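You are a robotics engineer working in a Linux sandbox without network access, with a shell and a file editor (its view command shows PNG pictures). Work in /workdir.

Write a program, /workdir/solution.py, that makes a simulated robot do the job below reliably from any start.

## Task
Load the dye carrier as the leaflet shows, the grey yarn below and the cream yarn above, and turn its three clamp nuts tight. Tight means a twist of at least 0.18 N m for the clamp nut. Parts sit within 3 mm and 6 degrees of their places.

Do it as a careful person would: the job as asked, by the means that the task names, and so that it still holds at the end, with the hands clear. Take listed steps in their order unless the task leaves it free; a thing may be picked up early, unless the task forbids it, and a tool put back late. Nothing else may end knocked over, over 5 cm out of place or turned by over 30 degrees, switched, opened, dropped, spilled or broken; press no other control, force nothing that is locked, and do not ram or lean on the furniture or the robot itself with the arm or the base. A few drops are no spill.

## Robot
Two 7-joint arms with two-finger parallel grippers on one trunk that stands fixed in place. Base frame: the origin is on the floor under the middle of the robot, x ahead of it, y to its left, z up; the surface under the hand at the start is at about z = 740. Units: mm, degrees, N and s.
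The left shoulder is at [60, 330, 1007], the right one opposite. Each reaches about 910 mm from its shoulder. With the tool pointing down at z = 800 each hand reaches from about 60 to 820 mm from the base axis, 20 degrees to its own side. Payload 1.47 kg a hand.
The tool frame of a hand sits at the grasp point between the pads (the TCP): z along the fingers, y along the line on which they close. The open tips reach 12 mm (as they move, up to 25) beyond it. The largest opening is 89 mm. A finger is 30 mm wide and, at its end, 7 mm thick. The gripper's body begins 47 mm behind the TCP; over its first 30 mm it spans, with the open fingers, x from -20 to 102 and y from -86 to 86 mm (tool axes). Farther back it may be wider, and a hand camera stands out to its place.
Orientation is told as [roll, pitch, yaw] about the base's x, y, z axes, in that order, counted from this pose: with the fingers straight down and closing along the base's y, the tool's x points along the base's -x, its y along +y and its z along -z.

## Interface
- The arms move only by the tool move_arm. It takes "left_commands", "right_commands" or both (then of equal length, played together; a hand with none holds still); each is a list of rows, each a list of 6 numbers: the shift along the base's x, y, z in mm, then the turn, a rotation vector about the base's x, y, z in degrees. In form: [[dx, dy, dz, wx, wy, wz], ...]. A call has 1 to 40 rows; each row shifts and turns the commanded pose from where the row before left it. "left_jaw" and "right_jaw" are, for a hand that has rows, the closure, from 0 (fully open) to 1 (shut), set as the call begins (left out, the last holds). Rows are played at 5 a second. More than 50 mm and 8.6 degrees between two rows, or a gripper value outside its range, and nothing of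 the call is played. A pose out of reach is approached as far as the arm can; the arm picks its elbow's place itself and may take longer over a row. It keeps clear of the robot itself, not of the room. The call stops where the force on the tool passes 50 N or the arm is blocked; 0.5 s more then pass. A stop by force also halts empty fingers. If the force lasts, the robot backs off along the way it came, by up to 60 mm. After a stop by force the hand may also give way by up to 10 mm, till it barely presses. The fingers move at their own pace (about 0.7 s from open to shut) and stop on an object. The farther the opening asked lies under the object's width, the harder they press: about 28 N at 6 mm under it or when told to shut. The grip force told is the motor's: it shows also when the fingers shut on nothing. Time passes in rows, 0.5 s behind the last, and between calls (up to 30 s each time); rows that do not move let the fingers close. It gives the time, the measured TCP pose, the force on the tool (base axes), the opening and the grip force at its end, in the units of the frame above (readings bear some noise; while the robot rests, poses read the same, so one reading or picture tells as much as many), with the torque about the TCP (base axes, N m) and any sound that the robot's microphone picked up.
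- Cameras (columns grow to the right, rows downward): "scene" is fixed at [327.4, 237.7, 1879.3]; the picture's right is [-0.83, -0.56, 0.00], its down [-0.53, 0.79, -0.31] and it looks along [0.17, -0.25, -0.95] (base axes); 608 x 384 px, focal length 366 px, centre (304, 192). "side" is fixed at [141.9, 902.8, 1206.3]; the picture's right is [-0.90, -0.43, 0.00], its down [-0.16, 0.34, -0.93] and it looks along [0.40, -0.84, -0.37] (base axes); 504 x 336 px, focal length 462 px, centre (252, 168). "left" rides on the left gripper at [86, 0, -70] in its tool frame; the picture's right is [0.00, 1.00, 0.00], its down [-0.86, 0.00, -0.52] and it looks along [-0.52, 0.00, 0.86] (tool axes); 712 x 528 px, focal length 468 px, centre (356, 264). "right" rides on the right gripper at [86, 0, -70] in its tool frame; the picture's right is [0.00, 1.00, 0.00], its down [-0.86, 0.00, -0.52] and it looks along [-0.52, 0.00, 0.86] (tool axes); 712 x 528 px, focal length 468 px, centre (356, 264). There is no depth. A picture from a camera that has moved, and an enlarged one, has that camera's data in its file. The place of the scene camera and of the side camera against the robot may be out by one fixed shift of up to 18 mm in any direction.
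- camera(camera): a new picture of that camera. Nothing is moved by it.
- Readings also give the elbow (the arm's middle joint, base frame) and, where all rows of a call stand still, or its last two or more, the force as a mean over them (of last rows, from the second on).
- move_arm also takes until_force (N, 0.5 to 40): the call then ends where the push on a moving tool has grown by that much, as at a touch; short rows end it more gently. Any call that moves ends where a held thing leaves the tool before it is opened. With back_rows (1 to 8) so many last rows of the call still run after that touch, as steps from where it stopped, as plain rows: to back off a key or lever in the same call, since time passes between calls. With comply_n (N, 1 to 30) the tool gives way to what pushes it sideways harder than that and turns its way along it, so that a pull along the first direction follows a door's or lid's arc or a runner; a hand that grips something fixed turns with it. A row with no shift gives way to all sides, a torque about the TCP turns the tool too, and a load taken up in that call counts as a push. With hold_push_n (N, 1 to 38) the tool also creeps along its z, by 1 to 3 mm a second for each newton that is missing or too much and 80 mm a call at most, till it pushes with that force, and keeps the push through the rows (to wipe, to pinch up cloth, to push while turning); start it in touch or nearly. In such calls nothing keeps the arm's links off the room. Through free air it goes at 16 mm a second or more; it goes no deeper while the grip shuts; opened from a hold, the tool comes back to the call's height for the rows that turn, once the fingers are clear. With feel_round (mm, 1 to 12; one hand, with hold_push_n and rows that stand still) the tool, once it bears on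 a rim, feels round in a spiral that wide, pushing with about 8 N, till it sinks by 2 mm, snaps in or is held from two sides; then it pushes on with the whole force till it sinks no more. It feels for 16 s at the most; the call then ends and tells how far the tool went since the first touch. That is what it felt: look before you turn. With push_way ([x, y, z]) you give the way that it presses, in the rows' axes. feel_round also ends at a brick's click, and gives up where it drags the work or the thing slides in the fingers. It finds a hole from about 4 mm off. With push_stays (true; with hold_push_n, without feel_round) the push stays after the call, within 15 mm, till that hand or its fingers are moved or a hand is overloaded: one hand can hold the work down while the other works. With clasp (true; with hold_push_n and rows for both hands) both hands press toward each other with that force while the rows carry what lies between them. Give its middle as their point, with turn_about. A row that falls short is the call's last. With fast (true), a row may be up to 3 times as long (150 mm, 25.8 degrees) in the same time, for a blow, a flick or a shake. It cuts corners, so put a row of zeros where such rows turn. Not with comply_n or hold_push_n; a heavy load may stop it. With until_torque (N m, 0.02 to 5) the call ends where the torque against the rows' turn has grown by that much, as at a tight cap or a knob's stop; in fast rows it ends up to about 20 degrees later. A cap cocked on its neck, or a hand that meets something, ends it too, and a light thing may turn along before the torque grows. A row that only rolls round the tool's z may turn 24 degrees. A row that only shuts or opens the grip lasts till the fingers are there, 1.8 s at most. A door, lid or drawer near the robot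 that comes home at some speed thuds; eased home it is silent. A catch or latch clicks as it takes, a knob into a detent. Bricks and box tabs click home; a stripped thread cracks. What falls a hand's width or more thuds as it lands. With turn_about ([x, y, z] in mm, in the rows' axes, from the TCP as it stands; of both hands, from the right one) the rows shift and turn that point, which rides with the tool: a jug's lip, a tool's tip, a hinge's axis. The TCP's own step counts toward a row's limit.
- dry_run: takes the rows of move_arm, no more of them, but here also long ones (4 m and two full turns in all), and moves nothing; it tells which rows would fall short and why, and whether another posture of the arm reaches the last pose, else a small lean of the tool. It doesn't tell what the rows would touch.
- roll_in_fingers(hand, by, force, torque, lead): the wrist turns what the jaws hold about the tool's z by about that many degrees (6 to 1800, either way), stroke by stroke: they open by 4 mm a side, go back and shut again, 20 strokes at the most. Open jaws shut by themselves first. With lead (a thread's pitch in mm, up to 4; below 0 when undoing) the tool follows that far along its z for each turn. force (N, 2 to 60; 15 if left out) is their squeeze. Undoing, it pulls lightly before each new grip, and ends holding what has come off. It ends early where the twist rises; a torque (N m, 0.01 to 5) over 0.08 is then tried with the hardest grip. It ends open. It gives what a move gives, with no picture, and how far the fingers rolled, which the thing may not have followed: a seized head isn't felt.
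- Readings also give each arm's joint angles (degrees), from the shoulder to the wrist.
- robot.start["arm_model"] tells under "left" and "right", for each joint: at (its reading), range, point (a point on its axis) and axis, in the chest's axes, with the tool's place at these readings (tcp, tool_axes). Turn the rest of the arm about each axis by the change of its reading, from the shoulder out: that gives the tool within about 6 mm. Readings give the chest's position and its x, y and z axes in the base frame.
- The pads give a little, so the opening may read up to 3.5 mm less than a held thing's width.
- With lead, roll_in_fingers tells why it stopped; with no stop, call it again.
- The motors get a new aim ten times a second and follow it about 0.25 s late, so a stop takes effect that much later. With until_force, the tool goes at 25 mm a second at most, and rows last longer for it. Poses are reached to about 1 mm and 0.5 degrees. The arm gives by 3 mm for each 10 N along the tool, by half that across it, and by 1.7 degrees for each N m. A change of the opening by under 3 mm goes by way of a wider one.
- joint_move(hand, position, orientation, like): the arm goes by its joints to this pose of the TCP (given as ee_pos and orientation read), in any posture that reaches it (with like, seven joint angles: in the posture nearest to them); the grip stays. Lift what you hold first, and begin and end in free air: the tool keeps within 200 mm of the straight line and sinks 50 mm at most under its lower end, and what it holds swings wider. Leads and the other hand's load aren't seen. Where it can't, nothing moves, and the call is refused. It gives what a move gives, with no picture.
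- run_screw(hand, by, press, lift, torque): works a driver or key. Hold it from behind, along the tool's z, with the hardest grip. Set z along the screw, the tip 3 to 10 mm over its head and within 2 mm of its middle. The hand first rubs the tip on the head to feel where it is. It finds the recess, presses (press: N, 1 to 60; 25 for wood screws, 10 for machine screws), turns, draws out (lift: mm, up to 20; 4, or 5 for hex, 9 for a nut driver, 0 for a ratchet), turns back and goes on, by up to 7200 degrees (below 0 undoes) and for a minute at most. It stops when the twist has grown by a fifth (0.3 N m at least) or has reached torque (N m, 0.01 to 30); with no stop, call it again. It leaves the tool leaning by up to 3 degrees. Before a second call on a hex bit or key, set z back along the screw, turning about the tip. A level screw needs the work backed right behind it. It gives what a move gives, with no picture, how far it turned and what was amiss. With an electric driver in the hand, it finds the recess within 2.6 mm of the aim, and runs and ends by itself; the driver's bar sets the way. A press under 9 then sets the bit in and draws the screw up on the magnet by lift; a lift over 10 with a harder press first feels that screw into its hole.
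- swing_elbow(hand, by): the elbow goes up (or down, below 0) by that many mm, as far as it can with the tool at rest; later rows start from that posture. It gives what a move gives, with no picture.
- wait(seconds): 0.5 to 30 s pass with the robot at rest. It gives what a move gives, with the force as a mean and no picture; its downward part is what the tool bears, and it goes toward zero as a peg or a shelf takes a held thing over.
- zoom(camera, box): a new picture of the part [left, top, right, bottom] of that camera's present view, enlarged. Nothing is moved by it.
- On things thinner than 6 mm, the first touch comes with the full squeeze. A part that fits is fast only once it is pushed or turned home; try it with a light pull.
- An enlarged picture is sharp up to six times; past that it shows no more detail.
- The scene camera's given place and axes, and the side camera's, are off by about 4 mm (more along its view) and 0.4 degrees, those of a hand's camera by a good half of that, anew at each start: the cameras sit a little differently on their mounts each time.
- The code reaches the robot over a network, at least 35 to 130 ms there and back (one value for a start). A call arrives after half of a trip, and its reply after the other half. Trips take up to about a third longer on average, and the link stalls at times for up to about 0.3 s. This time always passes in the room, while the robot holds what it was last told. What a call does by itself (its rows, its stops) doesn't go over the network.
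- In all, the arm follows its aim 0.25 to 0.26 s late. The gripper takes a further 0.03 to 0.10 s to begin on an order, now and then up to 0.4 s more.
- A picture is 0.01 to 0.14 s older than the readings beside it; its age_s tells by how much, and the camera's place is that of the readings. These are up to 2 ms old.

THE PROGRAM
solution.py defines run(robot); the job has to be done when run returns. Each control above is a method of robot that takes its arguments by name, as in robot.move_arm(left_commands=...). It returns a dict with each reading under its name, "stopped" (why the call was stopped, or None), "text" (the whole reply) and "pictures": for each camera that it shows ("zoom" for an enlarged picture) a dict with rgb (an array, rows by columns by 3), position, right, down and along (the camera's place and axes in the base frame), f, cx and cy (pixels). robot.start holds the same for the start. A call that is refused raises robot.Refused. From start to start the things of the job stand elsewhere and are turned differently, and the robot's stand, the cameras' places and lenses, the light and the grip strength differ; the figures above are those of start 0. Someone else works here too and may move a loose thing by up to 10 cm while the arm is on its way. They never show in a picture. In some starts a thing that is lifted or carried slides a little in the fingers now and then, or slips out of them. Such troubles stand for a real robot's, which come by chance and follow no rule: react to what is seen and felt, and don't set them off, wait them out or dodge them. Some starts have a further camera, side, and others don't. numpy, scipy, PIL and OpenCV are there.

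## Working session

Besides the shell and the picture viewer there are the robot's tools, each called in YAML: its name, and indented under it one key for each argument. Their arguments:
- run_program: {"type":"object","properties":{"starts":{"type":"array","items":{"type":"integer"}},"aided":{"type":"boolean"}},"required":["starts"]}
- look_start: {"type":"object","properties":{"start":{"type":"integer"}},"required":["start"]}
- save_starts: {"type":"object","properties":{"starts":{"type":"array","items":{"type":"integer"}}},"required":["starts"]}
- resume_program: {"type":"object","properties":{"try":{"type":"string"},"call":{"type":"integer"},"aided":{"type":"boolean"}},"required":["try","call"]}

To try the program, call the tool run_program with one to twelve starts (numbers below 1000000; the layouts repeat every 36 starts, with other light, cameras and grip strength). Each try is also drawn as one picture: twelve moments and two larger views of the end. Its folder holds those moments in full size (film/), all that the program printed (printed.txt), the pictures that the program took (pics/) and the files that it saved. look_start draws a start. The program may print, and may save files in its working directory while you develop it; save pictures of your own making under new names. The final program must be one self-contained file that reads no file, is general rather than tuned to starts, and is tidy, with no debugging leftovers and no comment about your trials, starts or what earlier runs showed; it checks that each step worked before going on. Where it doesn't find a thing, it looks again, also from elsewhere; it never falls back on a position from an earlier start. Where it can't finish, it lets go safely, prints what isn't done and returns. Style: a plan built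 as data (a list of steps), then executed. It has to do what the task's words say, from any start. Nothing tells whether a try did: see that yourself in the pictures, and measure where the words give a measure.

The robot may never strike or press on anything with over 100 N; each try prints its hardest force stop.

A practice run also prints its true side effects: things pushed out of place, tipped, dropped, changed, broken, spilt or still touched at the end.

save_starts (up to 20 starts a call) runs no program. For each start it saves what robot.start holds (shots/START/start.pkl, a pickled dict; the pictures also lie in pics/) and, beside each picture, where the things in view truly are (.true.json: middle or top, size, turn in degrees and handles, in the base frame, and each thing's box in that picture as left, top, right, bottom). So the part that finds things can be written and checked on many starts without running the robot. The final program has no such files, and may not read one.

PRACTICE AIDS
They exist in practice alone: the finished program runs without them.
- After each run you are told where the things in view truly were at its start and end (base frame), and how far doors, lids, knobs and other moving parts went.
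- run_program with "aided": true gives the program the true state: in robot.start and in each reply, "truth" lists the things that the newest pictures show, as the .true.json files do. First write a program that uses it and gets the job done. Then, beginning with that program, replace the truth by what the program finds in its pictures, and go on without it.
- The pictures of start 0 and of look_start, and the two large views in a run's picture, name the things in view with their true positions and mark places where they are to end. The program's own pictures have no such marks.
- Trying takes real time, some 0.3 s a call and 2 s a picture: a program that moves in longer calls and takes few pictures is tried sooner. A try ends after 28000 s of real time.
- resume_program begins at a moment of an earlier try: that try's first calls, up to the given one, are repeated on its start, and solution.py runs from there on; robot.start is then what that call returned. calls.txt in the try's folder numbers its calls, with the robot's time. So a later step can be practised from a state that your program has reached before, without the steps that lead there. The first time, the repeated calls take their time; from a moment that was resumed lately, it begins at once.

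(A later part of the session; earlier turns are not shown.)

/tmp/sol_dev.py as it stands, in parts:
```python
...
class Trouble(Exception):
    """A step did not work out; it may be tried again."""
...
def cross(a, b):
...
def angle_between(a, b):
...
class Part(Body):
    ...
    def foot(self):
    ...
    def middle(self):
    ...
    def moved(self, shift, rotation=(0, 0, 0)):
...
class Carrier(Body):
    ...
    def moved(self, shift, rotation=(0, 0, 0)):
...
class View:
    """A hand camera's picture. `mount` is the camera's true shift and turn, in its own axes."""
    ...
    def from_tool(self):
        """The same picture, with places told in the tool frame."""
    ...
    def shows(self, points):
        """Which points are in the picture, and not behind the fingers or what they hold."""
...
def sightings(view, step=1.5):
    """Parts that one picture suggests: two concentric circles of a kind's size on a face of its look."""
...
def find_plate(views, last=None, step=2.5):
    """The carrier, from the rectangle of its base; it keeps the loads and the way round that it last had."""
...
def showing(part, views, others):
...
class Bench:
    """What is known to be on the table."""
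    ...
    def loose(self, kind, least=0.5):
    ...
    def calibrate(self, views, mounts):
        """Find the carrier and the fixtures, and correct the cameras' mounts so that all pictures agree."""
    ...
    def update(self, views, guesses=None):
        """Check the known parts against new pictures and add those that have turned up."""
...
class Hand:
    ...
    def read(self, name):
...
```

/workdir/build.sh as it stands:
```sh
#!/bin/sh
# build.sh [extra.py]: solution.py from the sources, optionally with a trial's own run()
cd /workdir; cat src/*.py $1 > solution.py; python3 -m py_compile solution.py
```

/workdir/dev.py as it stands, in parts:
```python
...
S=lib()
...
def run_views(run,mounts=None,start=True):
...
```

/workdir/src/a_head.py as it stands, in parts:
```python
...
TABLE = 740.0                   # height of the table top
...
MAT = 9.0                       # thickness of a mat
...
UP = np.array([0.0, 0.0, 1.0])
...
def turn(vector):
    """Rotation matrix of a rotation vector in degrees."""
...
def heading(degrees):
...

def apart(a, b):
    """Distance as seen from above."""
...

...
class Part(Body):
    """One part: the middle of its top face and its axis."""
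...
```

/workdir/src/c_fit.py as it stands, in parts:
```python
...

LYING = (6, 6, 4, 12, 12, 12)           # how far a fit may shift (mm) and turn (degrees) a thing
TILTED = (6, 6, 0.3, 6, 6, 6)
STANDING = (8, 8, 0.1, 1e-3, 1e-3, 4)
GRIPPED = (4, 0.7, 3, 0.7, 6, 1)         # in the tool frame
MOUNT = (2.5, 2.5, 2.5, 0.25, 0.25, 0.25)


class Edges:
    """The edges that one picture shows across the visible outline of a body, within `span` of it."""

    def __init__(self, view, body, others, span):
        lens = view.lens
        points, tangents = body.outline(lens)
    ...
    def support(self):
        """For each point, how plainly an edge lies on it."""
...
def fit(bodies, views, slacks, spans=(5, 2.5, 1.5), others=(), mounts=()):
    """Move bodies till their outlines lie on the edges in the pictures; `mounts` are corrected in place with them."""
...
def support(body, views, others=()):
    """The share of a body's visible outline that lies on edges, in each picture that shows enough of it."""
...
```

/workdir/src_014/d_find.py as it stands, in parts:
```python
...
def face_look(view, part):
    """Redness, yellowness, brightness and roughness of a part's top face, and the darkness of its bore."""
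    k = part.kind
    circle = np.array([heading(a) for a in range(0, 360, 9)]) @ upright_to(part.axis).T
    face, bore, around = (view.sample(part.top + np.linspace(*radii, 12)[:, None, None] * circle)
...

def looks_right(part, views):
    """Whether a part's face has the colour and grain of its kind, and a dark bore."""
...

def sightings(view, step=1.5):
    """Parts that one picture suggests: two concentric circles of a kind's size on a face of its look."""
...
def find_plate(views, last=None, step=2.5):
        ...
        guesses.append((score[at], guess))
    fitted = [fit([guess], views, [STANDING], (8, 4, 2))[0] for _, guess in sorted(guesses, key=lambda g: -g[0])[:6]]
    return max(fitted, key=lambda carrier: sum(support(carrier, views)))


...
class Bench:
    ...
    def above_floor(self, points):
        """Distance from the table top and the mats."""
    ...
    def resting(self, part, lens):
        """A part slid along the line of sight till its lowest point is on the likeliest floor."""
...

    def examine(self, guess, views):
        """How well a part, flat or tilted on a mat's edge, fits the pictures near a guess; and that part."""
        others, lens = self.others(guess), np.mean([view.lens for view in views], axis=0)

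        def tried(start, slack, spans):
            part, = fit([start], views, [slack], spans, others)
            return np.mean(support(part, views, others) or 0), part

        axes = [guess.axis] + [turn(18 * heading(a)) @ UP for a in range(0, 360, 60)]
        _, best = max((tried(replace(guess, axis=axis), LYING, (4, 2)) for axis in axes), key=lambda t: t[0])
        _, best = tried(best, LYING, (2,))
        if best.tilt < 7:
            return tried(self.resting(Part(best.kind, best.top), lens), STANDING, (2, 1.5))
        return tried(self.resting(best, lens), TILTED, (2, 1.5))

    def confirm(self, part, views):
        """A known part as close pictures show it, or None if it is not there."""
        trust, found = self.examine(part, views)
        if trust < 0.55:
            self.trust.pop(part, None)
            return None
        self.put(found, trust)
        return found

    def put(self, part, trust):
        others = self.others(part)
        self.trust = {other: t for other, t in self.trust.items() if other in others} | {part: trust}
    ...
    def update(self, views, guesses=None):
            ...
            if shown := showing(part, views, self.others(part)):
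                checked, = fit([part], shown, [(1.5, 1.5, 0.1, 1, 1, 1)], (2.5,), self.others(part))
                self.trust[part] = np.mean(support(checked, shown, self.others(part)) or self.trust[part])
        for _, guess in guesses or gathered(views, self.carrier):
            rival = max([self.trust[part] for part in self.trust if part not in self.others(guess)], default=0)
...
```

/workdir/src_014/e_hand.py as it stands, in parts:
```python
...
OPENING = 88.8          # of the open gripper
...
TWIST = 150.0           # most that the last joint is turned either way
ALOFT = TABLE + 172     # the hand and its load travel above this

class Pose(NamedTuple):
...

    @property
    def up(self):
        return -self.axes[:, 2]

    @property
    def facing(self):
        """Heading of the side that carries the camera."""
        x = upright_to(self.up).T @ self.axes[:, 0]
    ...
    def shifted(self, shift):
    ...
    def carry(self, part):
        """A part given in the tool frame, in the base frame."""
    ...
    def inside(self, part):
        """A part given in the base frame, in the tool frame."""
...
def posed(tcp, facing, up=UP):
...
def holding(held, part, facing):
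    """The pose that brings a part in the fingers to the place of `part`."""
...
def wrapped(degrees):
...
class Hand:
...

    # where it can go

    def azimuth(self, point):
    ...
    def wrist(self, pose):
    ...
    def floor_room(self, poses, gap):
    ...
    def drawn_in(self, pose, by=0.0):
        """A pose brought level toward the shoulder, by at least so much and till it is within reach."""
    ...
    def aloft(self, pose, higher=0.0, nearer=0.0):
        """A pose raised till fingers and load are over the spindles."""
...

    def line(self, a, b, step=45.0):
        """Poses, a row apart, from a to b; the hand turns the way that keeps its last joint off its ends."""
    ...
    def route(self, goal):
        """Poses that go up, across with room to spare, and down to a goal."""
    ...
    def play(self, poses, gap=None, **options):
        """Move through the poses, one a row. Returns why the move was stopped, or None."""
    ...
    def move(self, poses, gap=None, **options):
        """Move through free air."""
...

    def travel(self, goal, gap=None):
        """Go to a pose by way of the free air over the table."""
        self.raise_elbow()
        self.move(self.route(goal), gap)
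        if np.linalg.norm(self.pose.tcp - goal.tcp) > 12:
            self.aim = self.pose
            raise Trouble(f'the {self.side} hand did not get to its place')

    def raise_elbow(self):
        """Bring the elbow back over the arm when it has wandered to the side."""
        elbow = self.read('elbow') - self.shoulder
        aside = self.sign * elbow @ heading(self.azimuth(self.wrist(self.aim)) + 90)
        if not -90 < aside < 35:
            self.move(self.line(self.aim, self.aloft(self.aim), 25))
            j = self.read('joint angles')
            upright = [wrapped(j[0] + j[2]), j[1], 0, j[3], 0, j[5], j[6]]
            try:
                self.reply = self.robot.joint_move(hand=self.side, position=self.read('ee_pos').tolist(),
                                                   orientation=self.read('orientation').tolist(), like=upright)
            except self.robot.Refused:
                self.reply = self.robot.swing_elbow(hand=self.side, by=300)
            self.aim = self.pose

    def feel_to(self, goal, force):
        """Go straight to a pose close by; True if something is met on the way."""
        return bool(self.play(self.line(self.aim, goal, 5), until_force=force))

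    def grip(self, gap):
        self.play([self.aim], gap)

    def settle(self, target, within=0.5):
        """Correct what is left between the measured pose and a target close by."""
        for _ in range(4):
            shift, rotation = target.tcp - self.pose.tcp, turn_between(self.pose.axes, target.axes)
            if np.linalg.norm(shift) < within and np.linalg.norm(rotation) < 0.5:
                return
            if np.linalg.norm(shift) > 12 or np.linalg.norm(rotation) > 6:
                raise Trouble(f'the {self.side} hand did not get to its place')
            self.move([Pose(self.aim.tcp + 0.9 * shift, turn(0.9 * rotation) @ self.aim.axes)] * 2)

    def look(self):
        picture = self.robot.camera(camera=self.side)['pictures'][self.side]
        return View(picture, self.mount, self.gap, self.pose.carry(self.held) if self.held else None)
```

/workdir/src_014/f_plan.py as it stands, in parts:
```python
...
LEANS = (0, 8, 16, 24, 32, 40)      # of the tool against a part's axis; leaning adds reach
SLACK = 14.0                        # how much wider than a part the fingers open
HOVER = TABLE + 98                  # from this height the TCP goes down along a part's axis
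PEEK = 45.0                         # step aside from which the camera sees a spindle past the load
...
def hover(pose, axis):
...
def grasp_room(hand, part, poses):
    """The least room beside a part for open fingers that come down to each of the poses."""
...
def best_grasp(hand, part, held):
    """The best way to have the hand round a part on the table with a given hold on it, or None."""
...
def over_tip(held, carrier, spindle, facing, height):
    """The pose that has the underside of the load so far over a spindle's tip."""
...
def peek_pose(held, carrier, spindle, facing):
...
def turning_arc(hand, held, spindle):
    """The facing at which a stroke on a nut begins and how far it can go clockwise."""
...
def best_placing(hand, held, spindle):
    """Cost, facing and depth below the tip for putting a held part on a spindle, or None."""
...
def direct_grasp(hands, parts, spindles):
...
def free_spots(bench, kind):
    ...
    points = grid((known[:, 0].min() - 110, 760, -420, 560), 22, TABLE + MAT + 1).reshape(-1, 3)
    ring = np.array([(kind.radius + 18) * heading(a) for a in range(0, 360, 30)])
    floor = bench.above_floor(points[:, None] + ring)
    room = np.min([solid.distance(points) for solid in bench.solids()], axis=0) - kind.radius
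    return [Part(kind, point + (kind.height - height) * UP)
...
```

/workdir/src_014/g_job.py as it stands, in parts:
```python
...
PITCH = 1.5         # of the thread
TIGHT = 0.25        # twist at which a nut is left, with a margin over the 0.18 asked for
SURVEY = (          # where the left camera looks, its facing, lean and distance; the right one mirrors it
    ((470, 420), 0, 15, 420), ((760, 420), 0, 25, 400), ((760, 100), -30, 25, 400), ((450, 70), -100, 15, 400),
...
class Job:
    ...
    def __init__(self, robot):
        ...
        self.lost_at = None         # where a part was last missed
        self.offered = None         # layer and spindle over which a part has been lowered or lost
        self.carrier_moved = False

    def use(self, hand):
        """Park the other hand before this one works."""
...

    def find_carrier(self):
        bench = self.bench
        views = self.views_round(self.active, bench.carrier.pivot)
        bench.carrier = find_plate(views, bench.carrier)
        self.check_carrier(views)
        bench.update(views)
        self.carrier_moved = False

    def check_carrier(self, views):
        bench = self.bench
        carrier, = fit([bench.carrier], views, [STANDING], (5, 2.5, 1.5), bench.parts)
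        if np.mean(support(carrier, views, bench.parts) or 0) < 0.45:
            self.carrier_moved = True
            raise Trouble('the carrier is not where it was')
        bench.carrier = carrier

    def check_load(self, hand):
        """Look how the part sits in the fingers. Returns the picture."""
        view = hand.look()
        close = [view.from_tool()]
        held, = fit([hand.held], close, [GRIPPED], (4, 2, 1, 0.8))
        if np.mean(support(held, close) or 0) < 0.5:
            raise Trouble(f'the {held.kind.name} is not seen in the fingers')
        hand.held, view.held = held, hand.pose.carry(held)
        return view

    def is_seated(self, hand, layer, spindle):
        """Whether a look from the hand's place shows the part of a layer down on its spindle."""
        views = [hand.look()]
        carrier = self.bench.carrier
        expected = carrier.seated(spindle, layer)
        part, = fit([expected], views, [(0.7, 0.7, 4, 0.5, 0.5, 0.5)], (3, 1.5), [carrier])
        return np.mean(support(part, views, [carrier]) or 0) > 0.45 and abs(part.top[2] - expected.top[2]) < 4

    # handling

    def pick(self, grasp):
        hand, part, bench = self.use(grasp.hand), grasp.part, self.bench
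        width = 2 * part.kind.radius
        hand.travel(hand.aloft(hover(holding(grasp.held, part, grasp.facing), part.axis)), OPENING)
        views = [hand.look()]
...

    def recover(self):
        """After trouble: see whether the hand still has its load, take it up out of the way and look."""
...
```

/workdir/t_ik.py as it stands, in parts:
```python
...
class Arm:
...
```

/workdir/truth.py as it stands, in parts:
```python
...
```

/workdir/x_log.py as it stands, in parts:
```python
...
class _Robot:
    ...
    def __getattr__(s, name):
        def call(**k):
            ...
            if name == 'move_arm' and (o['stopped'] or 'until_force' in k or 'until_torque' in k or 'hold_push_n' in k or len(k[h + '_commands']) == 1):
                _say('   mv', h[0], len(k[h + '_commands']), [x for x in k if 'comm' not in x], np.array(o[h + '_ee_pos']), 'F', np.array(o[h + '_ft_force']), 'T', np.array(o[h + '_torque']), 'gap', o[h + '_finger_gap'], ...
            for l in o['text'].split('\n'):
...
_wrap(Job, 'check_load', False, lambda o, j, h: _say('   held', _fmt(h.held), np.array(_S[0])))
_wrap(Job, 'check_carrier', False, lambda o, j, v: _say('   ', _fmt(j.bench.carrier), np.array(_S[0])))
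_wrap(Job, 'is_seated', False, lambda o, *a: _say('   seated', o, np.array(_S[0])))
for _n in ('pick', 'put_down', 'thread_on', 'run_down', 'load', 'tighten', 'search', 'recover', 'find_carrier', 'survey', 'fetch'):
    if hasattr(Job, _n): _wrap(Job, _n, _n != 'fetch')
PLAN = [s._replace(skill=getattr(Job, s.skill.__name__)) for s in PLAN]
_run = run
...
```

```bash
cd /workdir && python3 - <<'EOF'
p='src/c_fit.py'; s=open(p).read()
a=s.index('LYING = '); b=s.index('class Edges')
s=s[:a]+'''LYING = (6, 6, 4, 12, 12, 12)           # how far a fit may shift (mm) and turn (degrees) a thing
LEVEL = (6, 6, 4, 1e-3, 1e-3, 1e-3)
TILTED = (6, 6, 0.3, 4, 4, 4)
STANDING = (8, 8, 1e-3, 1e-3, 1e-3, 4)
STILL = (1.5, 1.5, 0.1, 1, 1, 1)
THREADED = (0.7, 0.7, 4, 0.5, 0.5, 0.5)
GRIPPED = (0.7, 0.4, 0.7, 0.4, 1, 0.4)  # these two in the tool frame
SLIDING = (4, 0.7, 3, 0.7, 6, 1)
MOUNT = (2.5, 2.5, 2.5, 0.25, 0.25, 0.25)


'''+s[b:]
s+='''

class Fitted(NamedTuple):
    trust: float
    body: Body


def fitted(body, views, slack, spans, others=()):
    """One body fitted to pictures, and how well they bear it out."""
    body, = fit([body], views, [slack], spans, others)
    return Fitted(np.mean(support(body, views, others) or 0), body)


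def likeliest(fits):
    return max(fits, key=lambda found: found.trust)
'''
open(p,'w').write(s)

p='src/d_find.py'; s=open(p).read()
a=s.index('def looks_right'); b=s.index('def sightings')
s=s[:a]+'''def looks_right(part, views, loose=True):
    """Whether a part's face has the colour and grain of its kind; a loose one also its brightness and a dark bore."""
    looks = [face_look(view, part) for view in views if view.shows(part.top)]
    if not looks:
        return False
    *look, bore = np.median(looks, axis=0)
    red, yellow, bright, rough = (low <= value <= high for value, (low, high) in zip(look, part.kind.look))
    return red and yellow and rough and (not loose or bright and bore > 0.15)


'''+s[b:]
s=s.replace('''    fitted = [fit([guess], views, [STANDING], (8, 4, 2))[0] for _, guess in sorted(guesses, key=lambda g: -g[0])[:6]]
    return max(fitted, key=lambda carrier: sum(support(carrier, views)))
''','''    fits = [fit([guess], views, [STANDING], (8, 4, 2))[0] for _, guess in sorted(guesses, key=lambda g: -g[0])[:6]]
    return max(fits, key=lambda carrier: sum(support(carrier, views)))
''')
a=s.index('    def examine(self'); b=s.index('    def put(self')
s=s[:a]+'''    def examine(self, guess, views):
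        """The part that best fits the pictures near a guess. It is taken to lie flat, or as it lay, unless they tell otherwise."""
        others, lens = self.others(guess), np.mean([view.lens for view in views], axis=0)
        level = fitted(Part(guess.kind, guess.top), views, LEVEL, (4, 2), others).body
        best = fitted(self.resting(level, lens), views, STANDING, (2, 1.5), others)
        if guess.tilt:
            best = likeliest([best, fitted(guess, views, TILTED, (3, 1.5), others)])
        rim = np.r_[level.top[:2], TABLE + MAT + 1] + (guess.kind.radius + 10) * RING
        margin = 0.04 if np.ptp(self.above_floor(rim)) > 1 else 0.15
        if best.trust + margin > 0.88:
            return best
        axes = [guess.axis] + [turn(18 * heading(a)) @ UP for a in range(0, 360, 60)]
        free = likeliest(fitted(replace(guess, axis=axis), views, LYING, (4, 2), others) for axis in axes).body
        free = fitted(self.resting(fitted(free, views, LYING, (2,), others).body, lens), views, TILTED, (2, 1.5), others)
        return free if free.body.tilt > 7 and free.trust > best.trust + margin else best

    def confirm(self, part, views):
        """A known part as close pictures show it, or None if it is not there."""
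        trust, found = self.examine(part, views)
        self.trust.pop(part, None)
        if trust < 0.58 or not looks_right(found, views, loose=False):
            return None
        self.put(found, trust)
        return found

'''+s[b:]
s=s.replace('''                checked, = fit([part], shown, [(1.5, 1.5, 0.1, 1, 1, 1)], (2.5,), self.others(part))
                self.trust[part] = np.mean(support(checked, shown, self.others(part)) or self.trust[part])
''','''                self.trust[part] = fitted(part, shown, STILL, (2.5,), self.others(part)).trust or self.trust[part]
''')
open(p,'w').write(s)
p='src/a_head.py'; s=open(p).read()
s=s.replace('''def apart(a, b):''','''RING = np.array([heading(a) for a in range(0, 360, 10)])


def apart(a, b):''')
open(p,'w').write(s)
p='src/d_find.py'; s=open(p).read()
s=s.replace("np.array([heading(a) for a in range(0, 360, 9)]) @","RING @")
open(p,'w').write(s)
p='src/f_plan.py'; s=open(p).read()
s=s.replace("""    ring = np.array([(kind.radius + 18) * heading(a) for a in range(0, 360, 30)])
    floor = bench.above_floor(points[:, None] + ring)
""","""    floor = bench.above_floor(points[:, None] + (kind.radius + 18) * RING[::3])
""")
open(p,'w').write(s)
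EOF
(OMP_NUM_THREADS=1 python3 t_bench.py 0 2 15 16 > /tmp/b1 2>&1 &  OMP_NUM_THREADS=1 python3 t_bench.py 24 33 > /tmp/b2 2>&1;  R=012 OMP_NUM_THREADS=1 python3 t_bench.py 15 16 >> /tmp/b2 2>&1; wait); cat /tmp/b1 /tmp/b2
```

```text
27 [-3.29  0.91  5.68 -0.04  0.24 -0.01] [ 0.12 -4.45  3.44  0.21  0.21 -0.11]
0 max [1.34 1.38 1.11 0.6 ] mean [ 0.45 -0.98  0.36] trust [0.72 0.75 0.78] car [ 0.62 -0.6  -0.  ] 0.2 []
32 [-0.99  3.69  4.2   0.44  0.03 -0.01] [ 1.75 -2.21  1.76 -0.15 -0.11  0.04]
2 max [0.57 0.67 0.5  0.  ] mean [0.01 0.14 0.28] trust [0.79 0.8  0.81] car [ 0.11  0.08 -0.  ] 0.2 ['MISS grey yarn package[649. 563. 782.]']
24 [-1.19  0.36  2.67 -0.17  0.17 -0.21] [ 0.67  0.72 -0.78 -0.04 -0.12  0.07]
15 max [1.36 0.76 1.03 1.2 ] mean [ 0.66 -0.04  0.4 ] trust [0.74 0.77 0.78] car [ 0.71 -0.14 -0.  ] -0.2 []
31 [ 0.96  1.39  0.91  0.09 -0.15  0.16] [ 0.86 -2.8   1.39  0.05  0.14 -0.23]
16 max [0.78 0.67 0.5  0.  ] mean [-0.25  0.18  0.32] trust [0.79 0.8  0.83] car [-0.33 -0.03 -0.  ] 0.7 ['MISS grey yarn package[629. 639. 782.]']
25 [ 0.1   0.05 -1.55  0.03 -0.11  0.12] [-2.35 -3.08 -0.93 -0.24 -0.16  0.19]
24 max [0.82 1.5  0.5  0.1 ] mean [ 0.11 -0.88  0.24] trust [0.77 0.77 0.79] car [-0.57 -0.43 -0.  ] -0.1 []
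35 [-2.15 -0.39  0.25 -0.08 -0.14 -0.08] [-1.78  0.49  6.88 -0.03  0.13  0.02]
33 max [1.12 1.13 0.8  0.7 ] mean [ 0.41 -0.61  0.24] trust [0.76 0.8  0.81] car [ 0.03 -0.12 -0.  ] 0.3 []
36 [-1.08  0.35  2.33 -0.16  0.17 -0.22] [ 0.78  1.35 -1.08  0.05 -0.12  0.06]
15 max [1.19 0.84 0.99 1.1 ] mean [0.68 0.01 0.41] trust [0.75 0.76 0.77] car [ 0.79 -0.2  -0.  ] -0.3 []
28 [ 1.06  1.93  0.42  0.17 -0.15  0.2 ] [ 0.17 -2.8   1.42  0.06  0.22 -0.22]
16 max [0.66 0.69 0.5  0.  ] mean [-0.16  0.13  0.3 ] trust [0.79 0.8  0.81] car [-0.32  0.46 -0.  ] 0.4 []
```

```bash
cd /workdir && cat > /tmp/t.py <<'EOF'
import sys; sys.path.insert(0,'/workdir')
from dev import *
s=int(sys.argv[1]); V,M=run_views(f'010_start{s}',start=False)
tgt=np.array({2:[649,563,782.],16:[629,639,782.]}[s])
B=S.Bench(); ex=S.Bench.examine
def e(self,g,v):
    r=ex(self,g,v)
    if S.apart(g.top,tgt)<40: print(g.kind.name,g.top,len(v),'->',round(r.trust,2),r.body.top,r.body.tilt,S.looks_right(r.body,v),np.median([S.face_look(x,r.body) for x in v],0))
    return r
S.Bench.examine=e
B.calibrate(V,list(M.values()))
p=S.Part(S.GREY,tgt); print([(v.name,np.round(S.support(p,[v]),2),np.array(S.face_look(v,p))) for v in S.showing(p,V,[])])
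print([(round(sc,2),q.kind.name) for v in V for sc,q in S.sightings(v) if S.apart(q.top,tgt)<30])
EOF
(OMP_NUM_THREADS=1 python3 /tmp/t.py 2 > /tmp/b1 2>&1 &  OMP_NUM_THREADS=1 python3 /tmp/t.py 16 > /tmp/b2 2>&1; wait); cat /tmp/b1 /tmp/b2
```

```text
[('015_left', array([0.88]), array([-0.  , -0.04, -0.34,  0.08,  1.05]))]
[]
[]
[]
```

```bash
cd /workdir && python3 - <<'EOF'
p='src/e_hand.py'; s=open(p).read()
a=s.index('    def travel(self'); b=s.index('    def grip(self')
s=s[:a]+'''    def travel(self, goal, gap=None):
        """Go to a pose by way of the free air over the table."""
        for again in (False, True):
            elbow = self.read('elbow') - self.shoulder
            aside = self.sign * elbow @ heading(self.azimuth(self.wrist(self.aim)) + 90)
            if again or not -90 < aside < 35:
                self.raise_elbow()
            self.move(self.route(goal), gap)
            if np.linalg.norm(self.pose.tcp - goal.tcp) < 12:
                return
            self.aim = self.pose
        raise Trouble(f'the {self.side} hand did not get to its place')

    def raise_elbow(self):
        """Bring the elbow back over the arm."""
        self.rise()
        j = self.read('joint angles')
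        upright = [wrapped(j[0] + j[2]), j[1], 0, j[3], 0, j[5], j[6]]
        try:
            self.reply = self.robot.joint_move(hand=self.side, position=self.read('ee_pos').tolist(),
                                               orientation=self.read('orientation').tolist(), like=upright)
        except self.robot.Refused:
            self.reply = self.robot.swing_elbow(hand=self.side, by=300)
        self.aim = self.pose

    def rise(self, least=0.0):
        """Go straight up into the free air, giving way to a spindle that the load may be on."""
        height = max(self.aloft(self.aim).tcp[2] - self.aim.tcp[2], least)
        if height > 1:
            self.move(self.line(self.aim, self.aim.shifted(height * UP), 8 if self.held else 20),
                      **({'comply_n': 4} if self.held else {}))
            self.aim = self.pose

    def feel_to(self, goal, force, **options):
        """Go straight to a pose close by; True if something is met on the way."""
        stopped = self.play(self.line(self.aim, goal, 5), until_force=force, **options)
        if stopped or options:
            self.aim = self.pose
        self.check_grip()
        return bool(stopped)

    def feel_round(self, width):
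        """Feel for the spindle's tip with the bore of the load, and press the load down on it."""
        self.play([self.aim] * 3, hold_push_n=6, feel_round=width, push_way=[0, 0, -1])
        self.aim = self.pose
        self.check_grip()

    def has_load(self):
        return self.held is not None and -5 < self.gap - 2 * self.held.kind.radius < 3

    def check_grip(self):
        if self.held and not self.has_load():
            raise Trouble(f'the {self.held.kind.name} has left the fingers')

    def twist_on(self, point):
        """The torque with which the hand turns clockwise about the vertical through a point."""
        return self.read('torque')[2] + cross(self.pose.tcp - point, self.read('ft_force'))[2] / 1000

'''+s[b:]
s=s.replace('''    def line(self, a, b, step=45.0):''','''    def line(self, a, b, step):''')
s=s.replace('''    def look(self):
        picture = self.robot.camera(camera=self.side)['pictures'][self.side]
        return View(picture, self.mount, self.gap, self.pose.carry(self.held) if self.held else None)
''','''    def look(self):
        picture = self.robot.camera(camera=self.side)['pictures'][self.side]
        return View(picture, self.mount, self.gap, self.load)
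''')
s=s.replace('''    # where it can go
''','''    @property
    def load(self):
        """What it holds, in the base frame."""
        return self.pose.carry(self.held) if self.held else None

    # where it can go
''')
open(p,'w').write(s)

p='src/g_job.py'; s=open(p).read()
a=s.index('    def find_carrier(self')
s=s[:a].replace('''TIGHT = 0.25        # twist at which a nut is left, with a margin over the 0.18 asked for
''','''SNUG = 0.14         # twist that ends the quick strokes on a nut
ENOUGH = 0.22       # least twist that is taken for tight, with a margin over the 0.18 asked for
TIGHT = 0.29        # twist at which a nut is left, unless the fingers slip first
''').replace('''        self.offered = None         # layer and spindle over which a part has been lowered or lost
''','''        self.offered = False        # whether the present step has brought a part over its spindle
''')+'''    def find_carrier(self):
        bench = self.bench
        views = self.views_round(self.active, bench.carrier.pivot)
        if not views:
            raise Trouble('the carrier cannot be looked at')
        bench.carrier = find_plate(views, bench.carrier)
        self.check_carrier(views)
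        bench.update(views)
        self.carrier_moved = False

    def check_carrier(self, views, hiding=()):
        trust, carrier = fitted(self.bench.carrier, views, STANDING, (5, 2.5, 1.5), [*self.bench.parts, *hiding])
        if trust < 0.5:
            self.carrier_moved = True
            raise Trouble('the carrier is not where it was')
        self.bench.carrier = carrier

    def check_load(self, hand):
        """Look whether the part still sits in the fingers as it did. Returns the picture."""
        hand.check_grip()
        view, held = hand.look(), hand.held
        close = [view.from_tool()]
        same = fitted(held, close, GRIPPED, (1.5, 1))
        slid = same
        if same.trust < 0.78:
            starts = product((-6, 0, 6), (0, 7), (0, -14, 14, -30, 30))
            fits = [fitted(held.moved(np.array([x, 0, z]), (0, pitch, 0)), close, SLIDING, (4, 2, 1)) for x, z, pitch in starts]
            slid = max(fits, key=lambda found: found.trust - angle_between(found.body.axis, held.axis) / 400)
        trust, hand.held = slid if slid.trust > max(same.trust + 0.1, 0.6) else same
        if trust < 0.55:
            raise Trouble(f'the {held.kind.name} is not seen in the fingers')
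        if angle_between(hand.held.axis, held.axis) > 4 or np.linalg.norm(hand.held.top - held.top) > 4:
            raise Trouble(f'the {held.kind.name} has slid in the fingers')
        view.held = hand.load
        return view

    def on_spindle(self, views, kind, spindle, rises=(0,)):
        """The part of a kind that the pictures show on a spindle, about so far over its place; or None."""
        carrier = self.bench.carrier
        seated = carrier.seated(spindle, LAYERS.index(kind))
        trust, part = likeliest(fitted(seated.moved(rise * UP), views, THREADED, (3, 1.5), [carrier]) for rise in rises)
        return part if trust > 0.55 and looks_right(part, views, loose=False) else None

    def is_seated(self, views, kind, spindle):
        part = self.on_spindle(views, kind, spindle)
        return part is not None and abs(part.top[2] - self.bench.carrier.seated(spindle, LAYERS.index(kind)).top[2]) < 4

    def spindle_views(self, spindle):
        """Pictures of a spindle from two sides, in which the carrier has been found again."""
        tip = self.bench.carrier.tip(spindle)
        hand, views = self.use(self.nearer_hand(tip)), []
        for twist in (-50, 50):
            pose = posed(tip + 70 * UP, hand.azimuth(tip) + twist)
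            hand.travel(hand.drawn_in(pose), OPENING)
            views.append(hand.look())
        self.check_carrier(views)
        return views

    # handling

    def pick(self, grasp):
        hand, part, bench = self.use(grasp.hand), grasp.part, self.bench
        width = 2 * part.kind.radius
        hand.travel(hand.aloft(hover(holding(grasp.held, part, grasp.facing), part.axis)), OPENING)
        views = [hand.look()]
        bench.update(views)
        for closer in (True, False):
            self.lost_at = part.top
            if not (part := bench.confirm(part, views)):
                raise Trouble(f'a {grasp.part.kind.name} is not where it was')
            pose = holding(grasp.held, part, grasp.facing)
            if grasp_room(hand, part, [pose])[0] < 0.5:
                raise Trouble(f'there is no room for the fingers beside a {part.kind.name}')
            if closer:
                if hand.feel_to(hover(pose, part.axis), 8):
                    raise Trouble('the hand met something on its way down')
                views.append(hand.look())
        pose = pose.shifted(max(0.8 - hand.floor_room([pose], width)[0], 0) * part.axis)
        above = pose.shifted((part.kind.bite + 5) * part.axis)
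        hand.grip(width + SLACK)
        if hand.feel_to(above, 8):
            raise Trouble('the hand met something on its way down')
        hand.settle(above, 0.8)
        if not hand.feel_to(hand.aim.shifted(pose.tcp - above.tcp), 5):
            hand.settle(pose, 0.8)
        elif np.linalg.norm(hand.pose.tcp - pose.tcp) > 3:
            raise Trouble(f'the fingers met something beside a {part.kind.name}')
        held = hand.pose.inside(part)
        hand.take(held.moved(np.array([0, -held.middle[1], 0])))
        del bench.trust[part]
        hand.move(hand.line(hand.aim, hover(pose, part.axis), 12))

    def put_down(self, hand, spot):
        """Set the load on a free, level place."""
        if not (down := best_grasp(hand, spot, hand.held)):
            raise Trouble('the place for putting down cannot be reached')
        pose = holding(hand.held, spot, down.facing)
        hand.travel(hand.aloft(pose))
        if not hand.feel_to(pose.shifted(-8 * UP), 4) or hand.pose.tcp[2] > pose.tcp[2] + 20:
            raise Trouble('the part did not come down on the table')
        self.bench.trust[spot] = 0.8
        hand.let_go()

    def put_aside(self, hand):
        """Set the load on the nearest place that will do."""
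        spots = sorted(free_spots(self.bench, hand.held.kind), key=lambda spot: apart(spot.top, hand.aim.tcp))
        spot = next((spot for spot in spots if (down := best_grasp(hand, spot, hand.held)) and down.cost < 8), None)
        if not spot:
            raise Trouble('there is no free place on the table')
        self.put_down(hand, spot)

    def fetch(self, kind, spindle):
        """Get a part into a hand that can take it to the spindle."""
        spindles = [s for s, load in enumerate(self.bench.carrier.loads) if load <= LAYERS.index(kind) and s >= spindle]
        self.search(kind)
        if not (parts := self.bench.loose(kind)):
            raise Trouble(f'no {kind.name} is seen')
        if not (grasp := direct_grasp(self.hands, parts, spindles)):
            if not (way := relay(self.hands, parts, spindle)):
                raise Trouble(f'no {kind.name} can be reached')
            first, spot = way
            self.pick(first)
            first.hand.rise()
            self.check_load(first.hand)
            self.put_down(first.hand, spot)
            grasp = direct_grasp(self.hands, [spot], [spindle])
        self.pick(grasp)
        return grasp.hand

    def bring_over(self, hand, spindle):
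        """Bring the load just over a spindle's tip. Returns how far the hand can follow it down."""
        bench = self.bench
        if not (placing := best_placing(hand, hand.held, spindle)):
            self.put_aside(hand)
            raise Trouble('the spindle cannot be reached with this grip')
        _, facing, depth = placing
        hand.travel(hand.drawn_in(peek_pose(hand.held, bench.carrier, spindle, facing)))
        views = [self.check_load(hand)]
        self.check_carrier(views)
        self.offered = True
        pose = over_tip(hand.held, bench.carrier, spindle, facing, 15)
        hand.move(hand.line(hand.aim, pose, 12) + [pose])
        views.append(self.check_load(hand))
        self.check_carrier(views)
        pose = over_tip(hand.held, bench.carrier, spindle, facing, 6)
        hand.move(hand.line(hand.aim, pose, 5) + [pose])
        hand.settle(pose, 0.35)
        return depth

    def slide_down(self, hand, spindle, depth):
        """Lower the load along a spindle, feeling for the way where it catches on the tip."""
        def sunk():
            return self.bench.carrier.tip(spindle)[2] - hand.load.foot[2]

        for _ in range(3):
            if sunk() < depth - 5 and hand.feel_to(hand.aim.shifted((sunk() - depth) * UP), 9, comply_n=2) and sunk() < 20:
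                hand.feel_round(5)
        if sunk() < 20:
            raise Trouble(f'the {hand.held.kind.name} does not go on the spindle')

    def stroke(self, hand, spindle):
        """Turn the nut in the fingers clockwise as far as the hand can. Returns how far it went, and if the twist rose."""
        start, sweep = turning_arc(hand, hand.held, spindle)
        nut, facing = hand.aim.carry(hand.held), hand.aim.facing
        left = sweep - ((start - facing + 30) % 360 - 30)
        angles = np.linspace(0, left, int(abs(left) / 8) + 2)[1:]
        stopped = hand.play([holding(hand.held, nut.moved(-PITCH * a / 360 * UP), facing - a) for a in angles],
                            until_torque=SNUG)
        hand.check_grip()
        return (facing - hand.aim.facing + 10) % 360 - 10, bool(stopped)

    def regrip(self, hand, spindle, top):
        """Open the fingers round a nut whose top is at a height, go back to where a stroke begins and close them."""
        held, hand.held = hand.held, None
        hand.grip(2 * NUT.radius + SLACK)
        start, _ = turning_arc(hand, held, spindle)
        nut = Part(NUT, np.r_[self.bench.carrier.tip(spindle)[:2], top])
        back = (start - hand.aim.facing + 30) % 360 - 30
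        poses = [holding(held, nut, start - a) for a in np.linspace(back, 0, int(abs(back) / 8) + 2)[1:]]
        hand.move(poses + poses[-1:])
        hand.settle(poses[-1], 0.6)
        hand.take(held)

    def pull_tight(self, hand):
        """Turn the nut on in small steps, never back, till it bears the twist. True if it does."""
        nut, facing, twists = hand.aim.carry(hand.held), hand.aim.facing, []
        for angle in range(3, 58, 3):
            hand.move([holding(hand.held, nut, facing - angle)])
            twists.append(hand.twist_on(nut.top))
            if len(twists) > 2 and np.mean(twists[-3:]) > TIGHT:
                return True
        return np.mean(twists[-5:]) > ENOUGH

    def recover(self, tried):
        """After trouble: see whether the hand still has its load, take it up out of the way and look."""
        hand = self.active
        if hand.held:
            hand.grip(0)
            if not hand.has_load():
                hand.held, self.lost_at = None, hand.pose.tcp
        if not hand.held or self.screwing:
            hand.held, self.screwing = None, False
            hand.grip(min(max(hand.gap + 10, 45), OPENING))
        hand.rise(10)
        if self.carrier_moved:
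            self.find_carrier()
        elif hand.held and tried % 3 == 0:
            self.put_aside(hand)
        elif self.bench.carrier and not hand.held:
            hand.grip(OPENING)
            self.bench.update([hand.look()])

    # the steps

    def load(self, kind, spindle):
        """Put a seat, a package or a spacer on a spindle."""
        if self.active.held or not (self.offered and self.is_seated(self.spindle_views(spindle), kind, spindle)):
            hand = self.active if self.active.held else self.fetch(kind, spindle)
            self.slide_down(hand, spindle, self.bring_over(hand, spindle))
            hand.let_go()
            if not self.is_seated([hand.look()], kind, spindle):
                raise Trouble(f'the {kind.name} is not seen on its spindle')
        self.bench.carrier.loads[spindle] += 1
        self.offered = False

    def start_nut(self, spindle):
        """Put a nut on a spindle and turn it till its thread holds."""
        if self.active.held or not (self.offered and self.on_spindle(self.spindle_views(spindle), NUT, spindle, (0, 4, 8))):
            hand = self.active if self.active.held else self.fetch(NUT, spindle)
            self.bring_over(hand, spindle)
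            hand.feel_to(hand.aim.shifted(-12 * UP), 4)
            hand.feel_round(4)
            top, turned = hand.load.top[2], 0
            self.screwing = True
            while (turned := turned + self.stroke(hand, spindle)[0] + 5) < 400:
                self.regrip(hand, spindle, top - PITCH * turned / 360)
            hand.let_go()
            self.screwing = False
            if not self.on_spindle([hand.look()], NUT, spindle, (0, 4, 8)):
                raise Trouble('the clamp nut is not seen on its spindle')
        self.offered = False

    def tighten(self, spindle):
        """Run a nut down and turn it tight."""
        bench = self.bench
        hand, held = nut_grip(self.hands, spindle)
        start, _ = turning_arc(hand, held, spindle)
        seated = bench.carrier.seated(spindle, LAYERS.index(NUT))
        self.use(hand).travel(hand.aloft(holding(held, seated.moved(30 * UP), start)), 2 * NUT.radius + SLACK)
        views = [hand.look()]
        self.check_carrier(views, [seated.moved(4 * UP)])
        if not (nut := self.on_spindle(views, NUT, spindle, (0, 4, 8))):
            raise Trouble('the clamp nut is not seen on its spindle')
        top = max(nut.top[2], seated.top[2])
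        pose = holding(held, Part(NUT, np.r_[bench.carrier.tip(spindle)[:2], top]), start)
        if hand.feel_to(pose, 6):
            raise Trouble('the fingers met something beside a clamp nut')
        hand.settle(pose, 0.6)
        hand.take(held)
        self.screwing, total = True, 0
        while total < 2600:
            turned, snug = self.stroke(hand, spindle)
            top, total = max(top - PITCH * turned / 360, seated.top[2]), total + max(turned, 100)
            self.regrip(hand, spindle, top)
            if snug and self.pull_tight(hand):
                break
        else:
            raise Trouble('the clamp nut does not get tight')
        hand.let_go()
        self.screwing = False
        if not self.is_seated([hand.look()], NUT, spindle):
            raise Trouble('the clamp nut has not come down on the yarn')
        bench.carrier.loads[spindle] = len(LAYERS)

    def withdraw(self):
        """Put down what is still held and take the hands away."""
        if self.active.held:
            self.put_aside(self.active)
        self.active.travel(self.active.rest, OPENING)


# ---------------------------------------------------------------- the plan

class Step(NamedTuple):
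    what: str
    skill: object
    arguments: tuple = ()


PLAN = [Step('find the carrier and the parts', Job.survey),
        *(Step(f'put a {kind.name} on spindle {spindle + 1}', Job.load, (kind, spindle))
          for kind in (SEAT, GREY, SPACER, CREAM) for spindle in range(len(SPINDLES))),
        *(step for spindle in range(len(SPINDLES)) for step in (
            Step(f'put a clamp nut on spindle {spindle + 1}', Job.start_nut, (spindle,)),
            Step(f'turn the nut on spindle {spindle + 1} tight', Job.tighten, (spindle,))))]
LEAVE = Step('take the hands away', Job.withdraw)
TRIES = 9


def attempt(job, step, refused):
    """Do a step, recovering from trouble and trying again. True if it got done."""
    for _ in range(TRIES):
        try:
            if job.troubles:
                job.recover()
            step.skill(job, *step.arguments)
            job.troubles = 0
            return True
        except (Trouble, refused) as trouble:
            job.troubles += 1
            print(f'Trouble with "{step.what}": {str(trouble)[:90]}')
    return False


def run(robot):
    job, to_do = Job(robot), list(PLAN)
    while to_do and attempt(job, to_do[0], robot.Refused):
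        to_do.pop(0)
    if not attempt(job, LEAVE, robot.Refused):
        to_do.append(LEAVE)
    print('Not done: ' + '; '.join(step.what for step in to_do) if to_do else 'Done.')
'''
s=s.replace("def recover(self, tried):","def recover(self):").replace("hand.held and tried % 3 == 0","hand.held and self.troubles % 3 == 0")
s=s.replace('''        self.carrier_moved = False

    def use''','''        self.screwing = False       # whether what the hand holds is a nut on its thread
        self.carrier_moved = False
        self.troubles = 0           # since a step last got done

    def use''')
open(p,'w').write(s)
p='src/e_hand.py'; s=open(p).read()
s=s.replace('''    def settle(self''','''    def take(self, held):
        """Close the fingers on a part that is at a given place between them."""
        self.grip(0)
        self.held = held
        if not self.has_load():
            self.held = None
            raise Trouble(f'the fingers did not close on the {held.kind.name}')

    def let_go(self):
        self.grip(2 * self.held.kind.radius + SLACK)
        self.held = None
        self.rise(25)

    def settle(self''')
s=s.replace("ALOFT = TABLE + 172 ","SLACK = 14.0           # how much wider than a part the fingers open\nALOFT = TABLE + 172 ")
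open(p,'w').write(s)
p='src/f_plan.py'; s=open(p).read()
s=s.replace("SLACK = 14.0                        # how much wider than a part the fingers open\n","")
open(p,'w').write(s)
p='x_log.py'; s=open(p).read()
s=s.replace("'gap', o[h + '_finger_gap']","'yaw', o[h + '_orientation'][2], 'gap', o[h + '_finger_gap']")
s=s.replace("(o['stopped'] or '')[:150])","(o['stopped'] or '').split('): ')[-1][:60], *[l.split('tool ')[-1] for l in o['text'].split('\\n') if 'first touch' in l])")
s=s.replace("lambda o, j, v: _say('   ', _fmt(j.bench.carrier)","lambda o, j, *v: _say('   ', _fmt(j.bench.carrier)")
s=s.replace("_wrap(Job, 'is_seated', False, lambda o, *a: _say('   seated', o, np.array(_S[0])))","_wrap(Job, 'is_seated', False, lambda o, *a: _say('   seated', o, np.array(_S[0])))\n_wrap(Job, 'on_spindle', False, lambda o, *a: _say('   on_spindle', _fmt(o)))\n_wrap(Job, 'pull_tight', True, lambda o, *a: _say('   tight', o))\n_wrap(Job, 'stroke', False, lambda o, j, h, s: _say('   stroke', _fmt(o), h.aim.tcp))")
s=s.replace("'thread_on', 'run_down', 'load',","'bring_over', 'slide_down', 'start_nut', 'put_aside', 'spindle_views', 'withdraw', 'load',")
s=s.replace("for s in PLAN]","for s in PLAN]; LEAVE = LEAVE._replace(skill=Job.withdraw)")
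open(p,'w').write(s)
EOF
./build.sh x_log.py; python3 -m pyflakes solution.py 2>&1 | head
```

```text
python3.13: No module named pyflakes
```

```bash
cd /workdir && python3 - <<'EOF'
p='src/g_job.py'; s=open(p).read()
s=s.replace('''        if not (nut := self.on_spindle(views, NUT, spindle, (0, 4, 8))):
            raise Trouble('the clamp nut is not seen on its spindle')
        top =''','''        if not (nut := self.on_spindle(views, NUT, spindle, (0, 4, 8))):
            self.offered = True
            self.start_nut(spindle)
            raise Trouble('the clamp nut was not seen on its spindle')
        top =''')
open(p,'w').write(s)
EOF
./build.sh x_log.py; cat > undef.py <<'EOF'
import ast,builtins,sys,symtable
src=open('solution.py').read(); t=symtable.symtable(src,'s','exec'); top={s.get_name() for s in t.get_symbols() if s.is_assigned() or s.is_imported() or s.is_namespace()}
used=set()
def walk(x):
    for s in x.get_symbols():
        if s.is_referenced() and (s.is_global() or x is t):
            used.add(s.get_name())
            if s.get_name() not in top and not hasattr(builtins,s.get_name()): print('undefined',s.get_name(),x.get_name())
        elif x is not t and x.get_type()=='function' and s.is_local() and not s.is_referenced() and not s.get_name().startswith(('_','.')) and s.get_name()!='self' and not any(s.get_name() in [q.get_name() for q in c.get_symbols()] for c in x.get_children()): print('unused local',s.get_name(),x.get_name())
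    for c in x.get_children(): walk(c)
walk(t); print('unused',top-used)
tr=ast.parse(src); attrs={n.attr for n in ast.walk(tr) if isinstance(n,ast.Attribute)}
print('unused methods',[f.name for c in tr.body if isinstance(c,ast.ClassDef) for f in c.body if isinstance(f,ast.FunctionDef) and f.name not in attrs and not f.name.startswith('__')])
EOF
python3 undef.py
```

```text
unused local points hides
unused local lens hides
unused local points table_picture
unused local others showing
unused local kind loose
unused local least loose
unused local without solids
unused local part others
unused local others put
unused local radii clearance
unused local reach clearance
unused local hand grasp_room
unused local poses grasp_room
unused local gap grasp_room
unused local rise grasp_room
unused local held best_grasp
unused local height genexpr
unused local hand direct_grasp
unused local held direct_grasp
unused local robot __init__
unused local nut stroke
unused local nut regrip
unused local v _look
unused local o lambda
unused local a lambda
unused local p lambda
unused local v lambda
unused local o lambda
unused local v lambda
unused local o lambda
unused local j lambda
unused local o lambda
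unused local v lambda
unused local a lambda
unused local a lambda
unused local a lambda
unused local j lambda
unused local s lambda
unused {'_JOB'}
unused methods ['turned']
```

run_program:
  starts: [4,1]

```text
start 4: the program ran to its end; ended at 1340 s after 594 calls; force stops 0; side effects: none; picture: runs/017_start4/film.png
truly, at the start (base frame, mm): dye carrier middle [515.0, -10.0, 809.0], turned -90.0 degrees; grey yarn package middle [614.0, 137.0, 761.0], turned -30.0 degrees; grey yarn package middle [413.0, 117.0, 761.0], turned -22.0 degrees; grey yarn package middle [506.0, 294.0, 770.0], turned -76.0 degrees; cream yarn package middle [626.0, 327.0, 770.0], turned 144.0 degrees; cream yarn package middle [637.0, 439.0, 766.0], turned -124.0 degrees; cream yarn package middle [373.0, -7.0, 761.0], turned 7.0 degrees; steel seat middle [320.0, -88.0, 746.0], turned -153.0 degrees; red spacer middle [403.0, -99.0, 744.0], turned -104.0 degrees; steel seat middle [640.0, -121.0, 746.0], turned 95.0 degrees; red spacer middle [623.0, -200.0, 751.0], turned 13.0 degrees; steel seat middle [490.0, -178.0, 746.0], turned 32.0 degrees; red spacer middle [377.0, -207.0, 753.0], turned -165.0 degrees; clamp nut middle [626.0, -501.0, 750.0], turned -132.0 degrees; clamp nut middle [330.0, -386.0, 750.0], turned 121.0 degrees; clamp nut middle [673.0, -295.0, 750.0], turned 175.0 degrees
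truly, at the end (base frame, mm): dye carrier middle [514.0, -10.0, 809.0], turned -90.0 degrees; grey yarn package middle [514.0, -94.0, 798.0], turned -52.0 degrees; grey yarn package middle [513.0, -10.0, 798.0], turned -42.0 degrees; grey yarn package middle [513.0, 76.0, 798.0], turned -105.0 degrees; cream yarn package middle [513.0, -94.0, 849.0], turned 99.0 degrees; cream yarn package middle [513.0, 76.0, 849.0], turned -165.0 degrees; cream yarn package middle [513.0, -10.0, 849.0], turned -12.0 degrees; steel seat middle [514.0, 76.0, 770.0], turned -125.0 degrees; red spacer middle [514.0, -94.0, 823.0], turned -101.0 degrees; steel seat middle [514.0, -9.0, 770.0], turned 73.0 degrees; red spacer middle [513.0, -9.0, 823.0], turned -65.0 degrees; steel seat middle [514.0, -94.0, 770.0], turned -38.0 degrees; red spacer middle [514.0, 76.0, 823.0], turned -135.0 degrees; clamp nut middle [514.0, -10.0, 880.0], turned 131.0 degrees; clamp nut middle [514.0, 75.0, 880.0], turned 131.0 degrees; clamp nut middle [514.0, -95.0, 880.0], turned 35.0 degrees
Done.

start 1: the program ran to its end; ended at 1280 s after 590 calls; force stops 0; side effects: none; picture: runs/017_start1/film.png
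truly, at the start (base frame, mm): dye carrier middle [638.0, -4.0, 809.0], turned -94.0 degrees; grey yarn package middle [753.0, 40.0, 761.0], turned -17.0 degrees; grey yarn package middle [497.0, 141.0, 761.0], turned -75.0 degrees; grey yarn package middle [757.0, 161.0, 761.0], turned 136.0 degrees; cream yarn package middle [568.0, 491.0, 761.0], turned 21.0 degrees; cream yarn package middle [479.0, 473.0, 766.0], turned -120.0 degrees; cream yarn package middle [506.0, 47.0, 761.0], turned -176.0 degrees; steel seat middle [471.0, -102.0, 746.0], turned -41.0 degrees; red spacer middle [446.0, -174.0, 744.0], turned -69.0 degrees; steel seat middle [706.0, -345.0, 755.0], turned -121.0 degrees; red spacer middle [492.0, -524.0, 744.0], turned 85.0 degrees; steel seat middle [719.0, -522.0, 746.0], turned -176.0 degrees; red spacer middle [646.0, -522.0, 744.0], turned -20.0 degrees; clamp nut middle [735.0, -183.0, 750.0], turned -44.0 degrees; clamp nut middle [847.0, -416.0, 750.0], turned 103.0 degrees; clamp nut middle [778.0, -87.0, 750.0], turned -149.0 degrees
truly, at the end (base frame, mm): dye carrier middle [638.0, -4.0, 809.0], turned -94.0 degrees; grey yarn package middle [632.0, -88.0, 798.0], turned -3.0 degrees; grey yarn package middle [643.0, 80.0, 798.0], turned -80.0 degrees; grey yarn package middle [638.0, -4.0, 798.0], turned 118.0 degrees; cream yarn package middle [638.0, -4.0, 849.0], turned -47.0 degrees; cream yarn package middle [643.0, 81.0, 849.0], turned -170.0 degrees; cream yarn package middle [631.0, -88.0, 849.0], turned 177.0 degrees; steel seat middle [638.0, -4.0, 770.0], turned -44.0 degrees; red spacer middle [644.0, 81.0, 823.0], turned -50.0 degrees; steel seat middle [632.0, -89.0, 770.0], turned -88.0 degrees;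 red spacer middle [632.0, -88.0, 823.0], turned 137.0 degrees; steel seat middle [644.0, 82.0, 770.0], turned -136.0 degrees; red spacer middle [638.0, -4.0, 823.0], turned 35.0 degrees; clamp nut middle [638.0, -4.0, 880.0], turned 145.0 degrees; clamp nut middle [644.0, 81.0, 880.0], turned -83.0 degrees; clamp nut middle [631.0, -89.0, 880.0], turned 29.0 degrees
Done.
```

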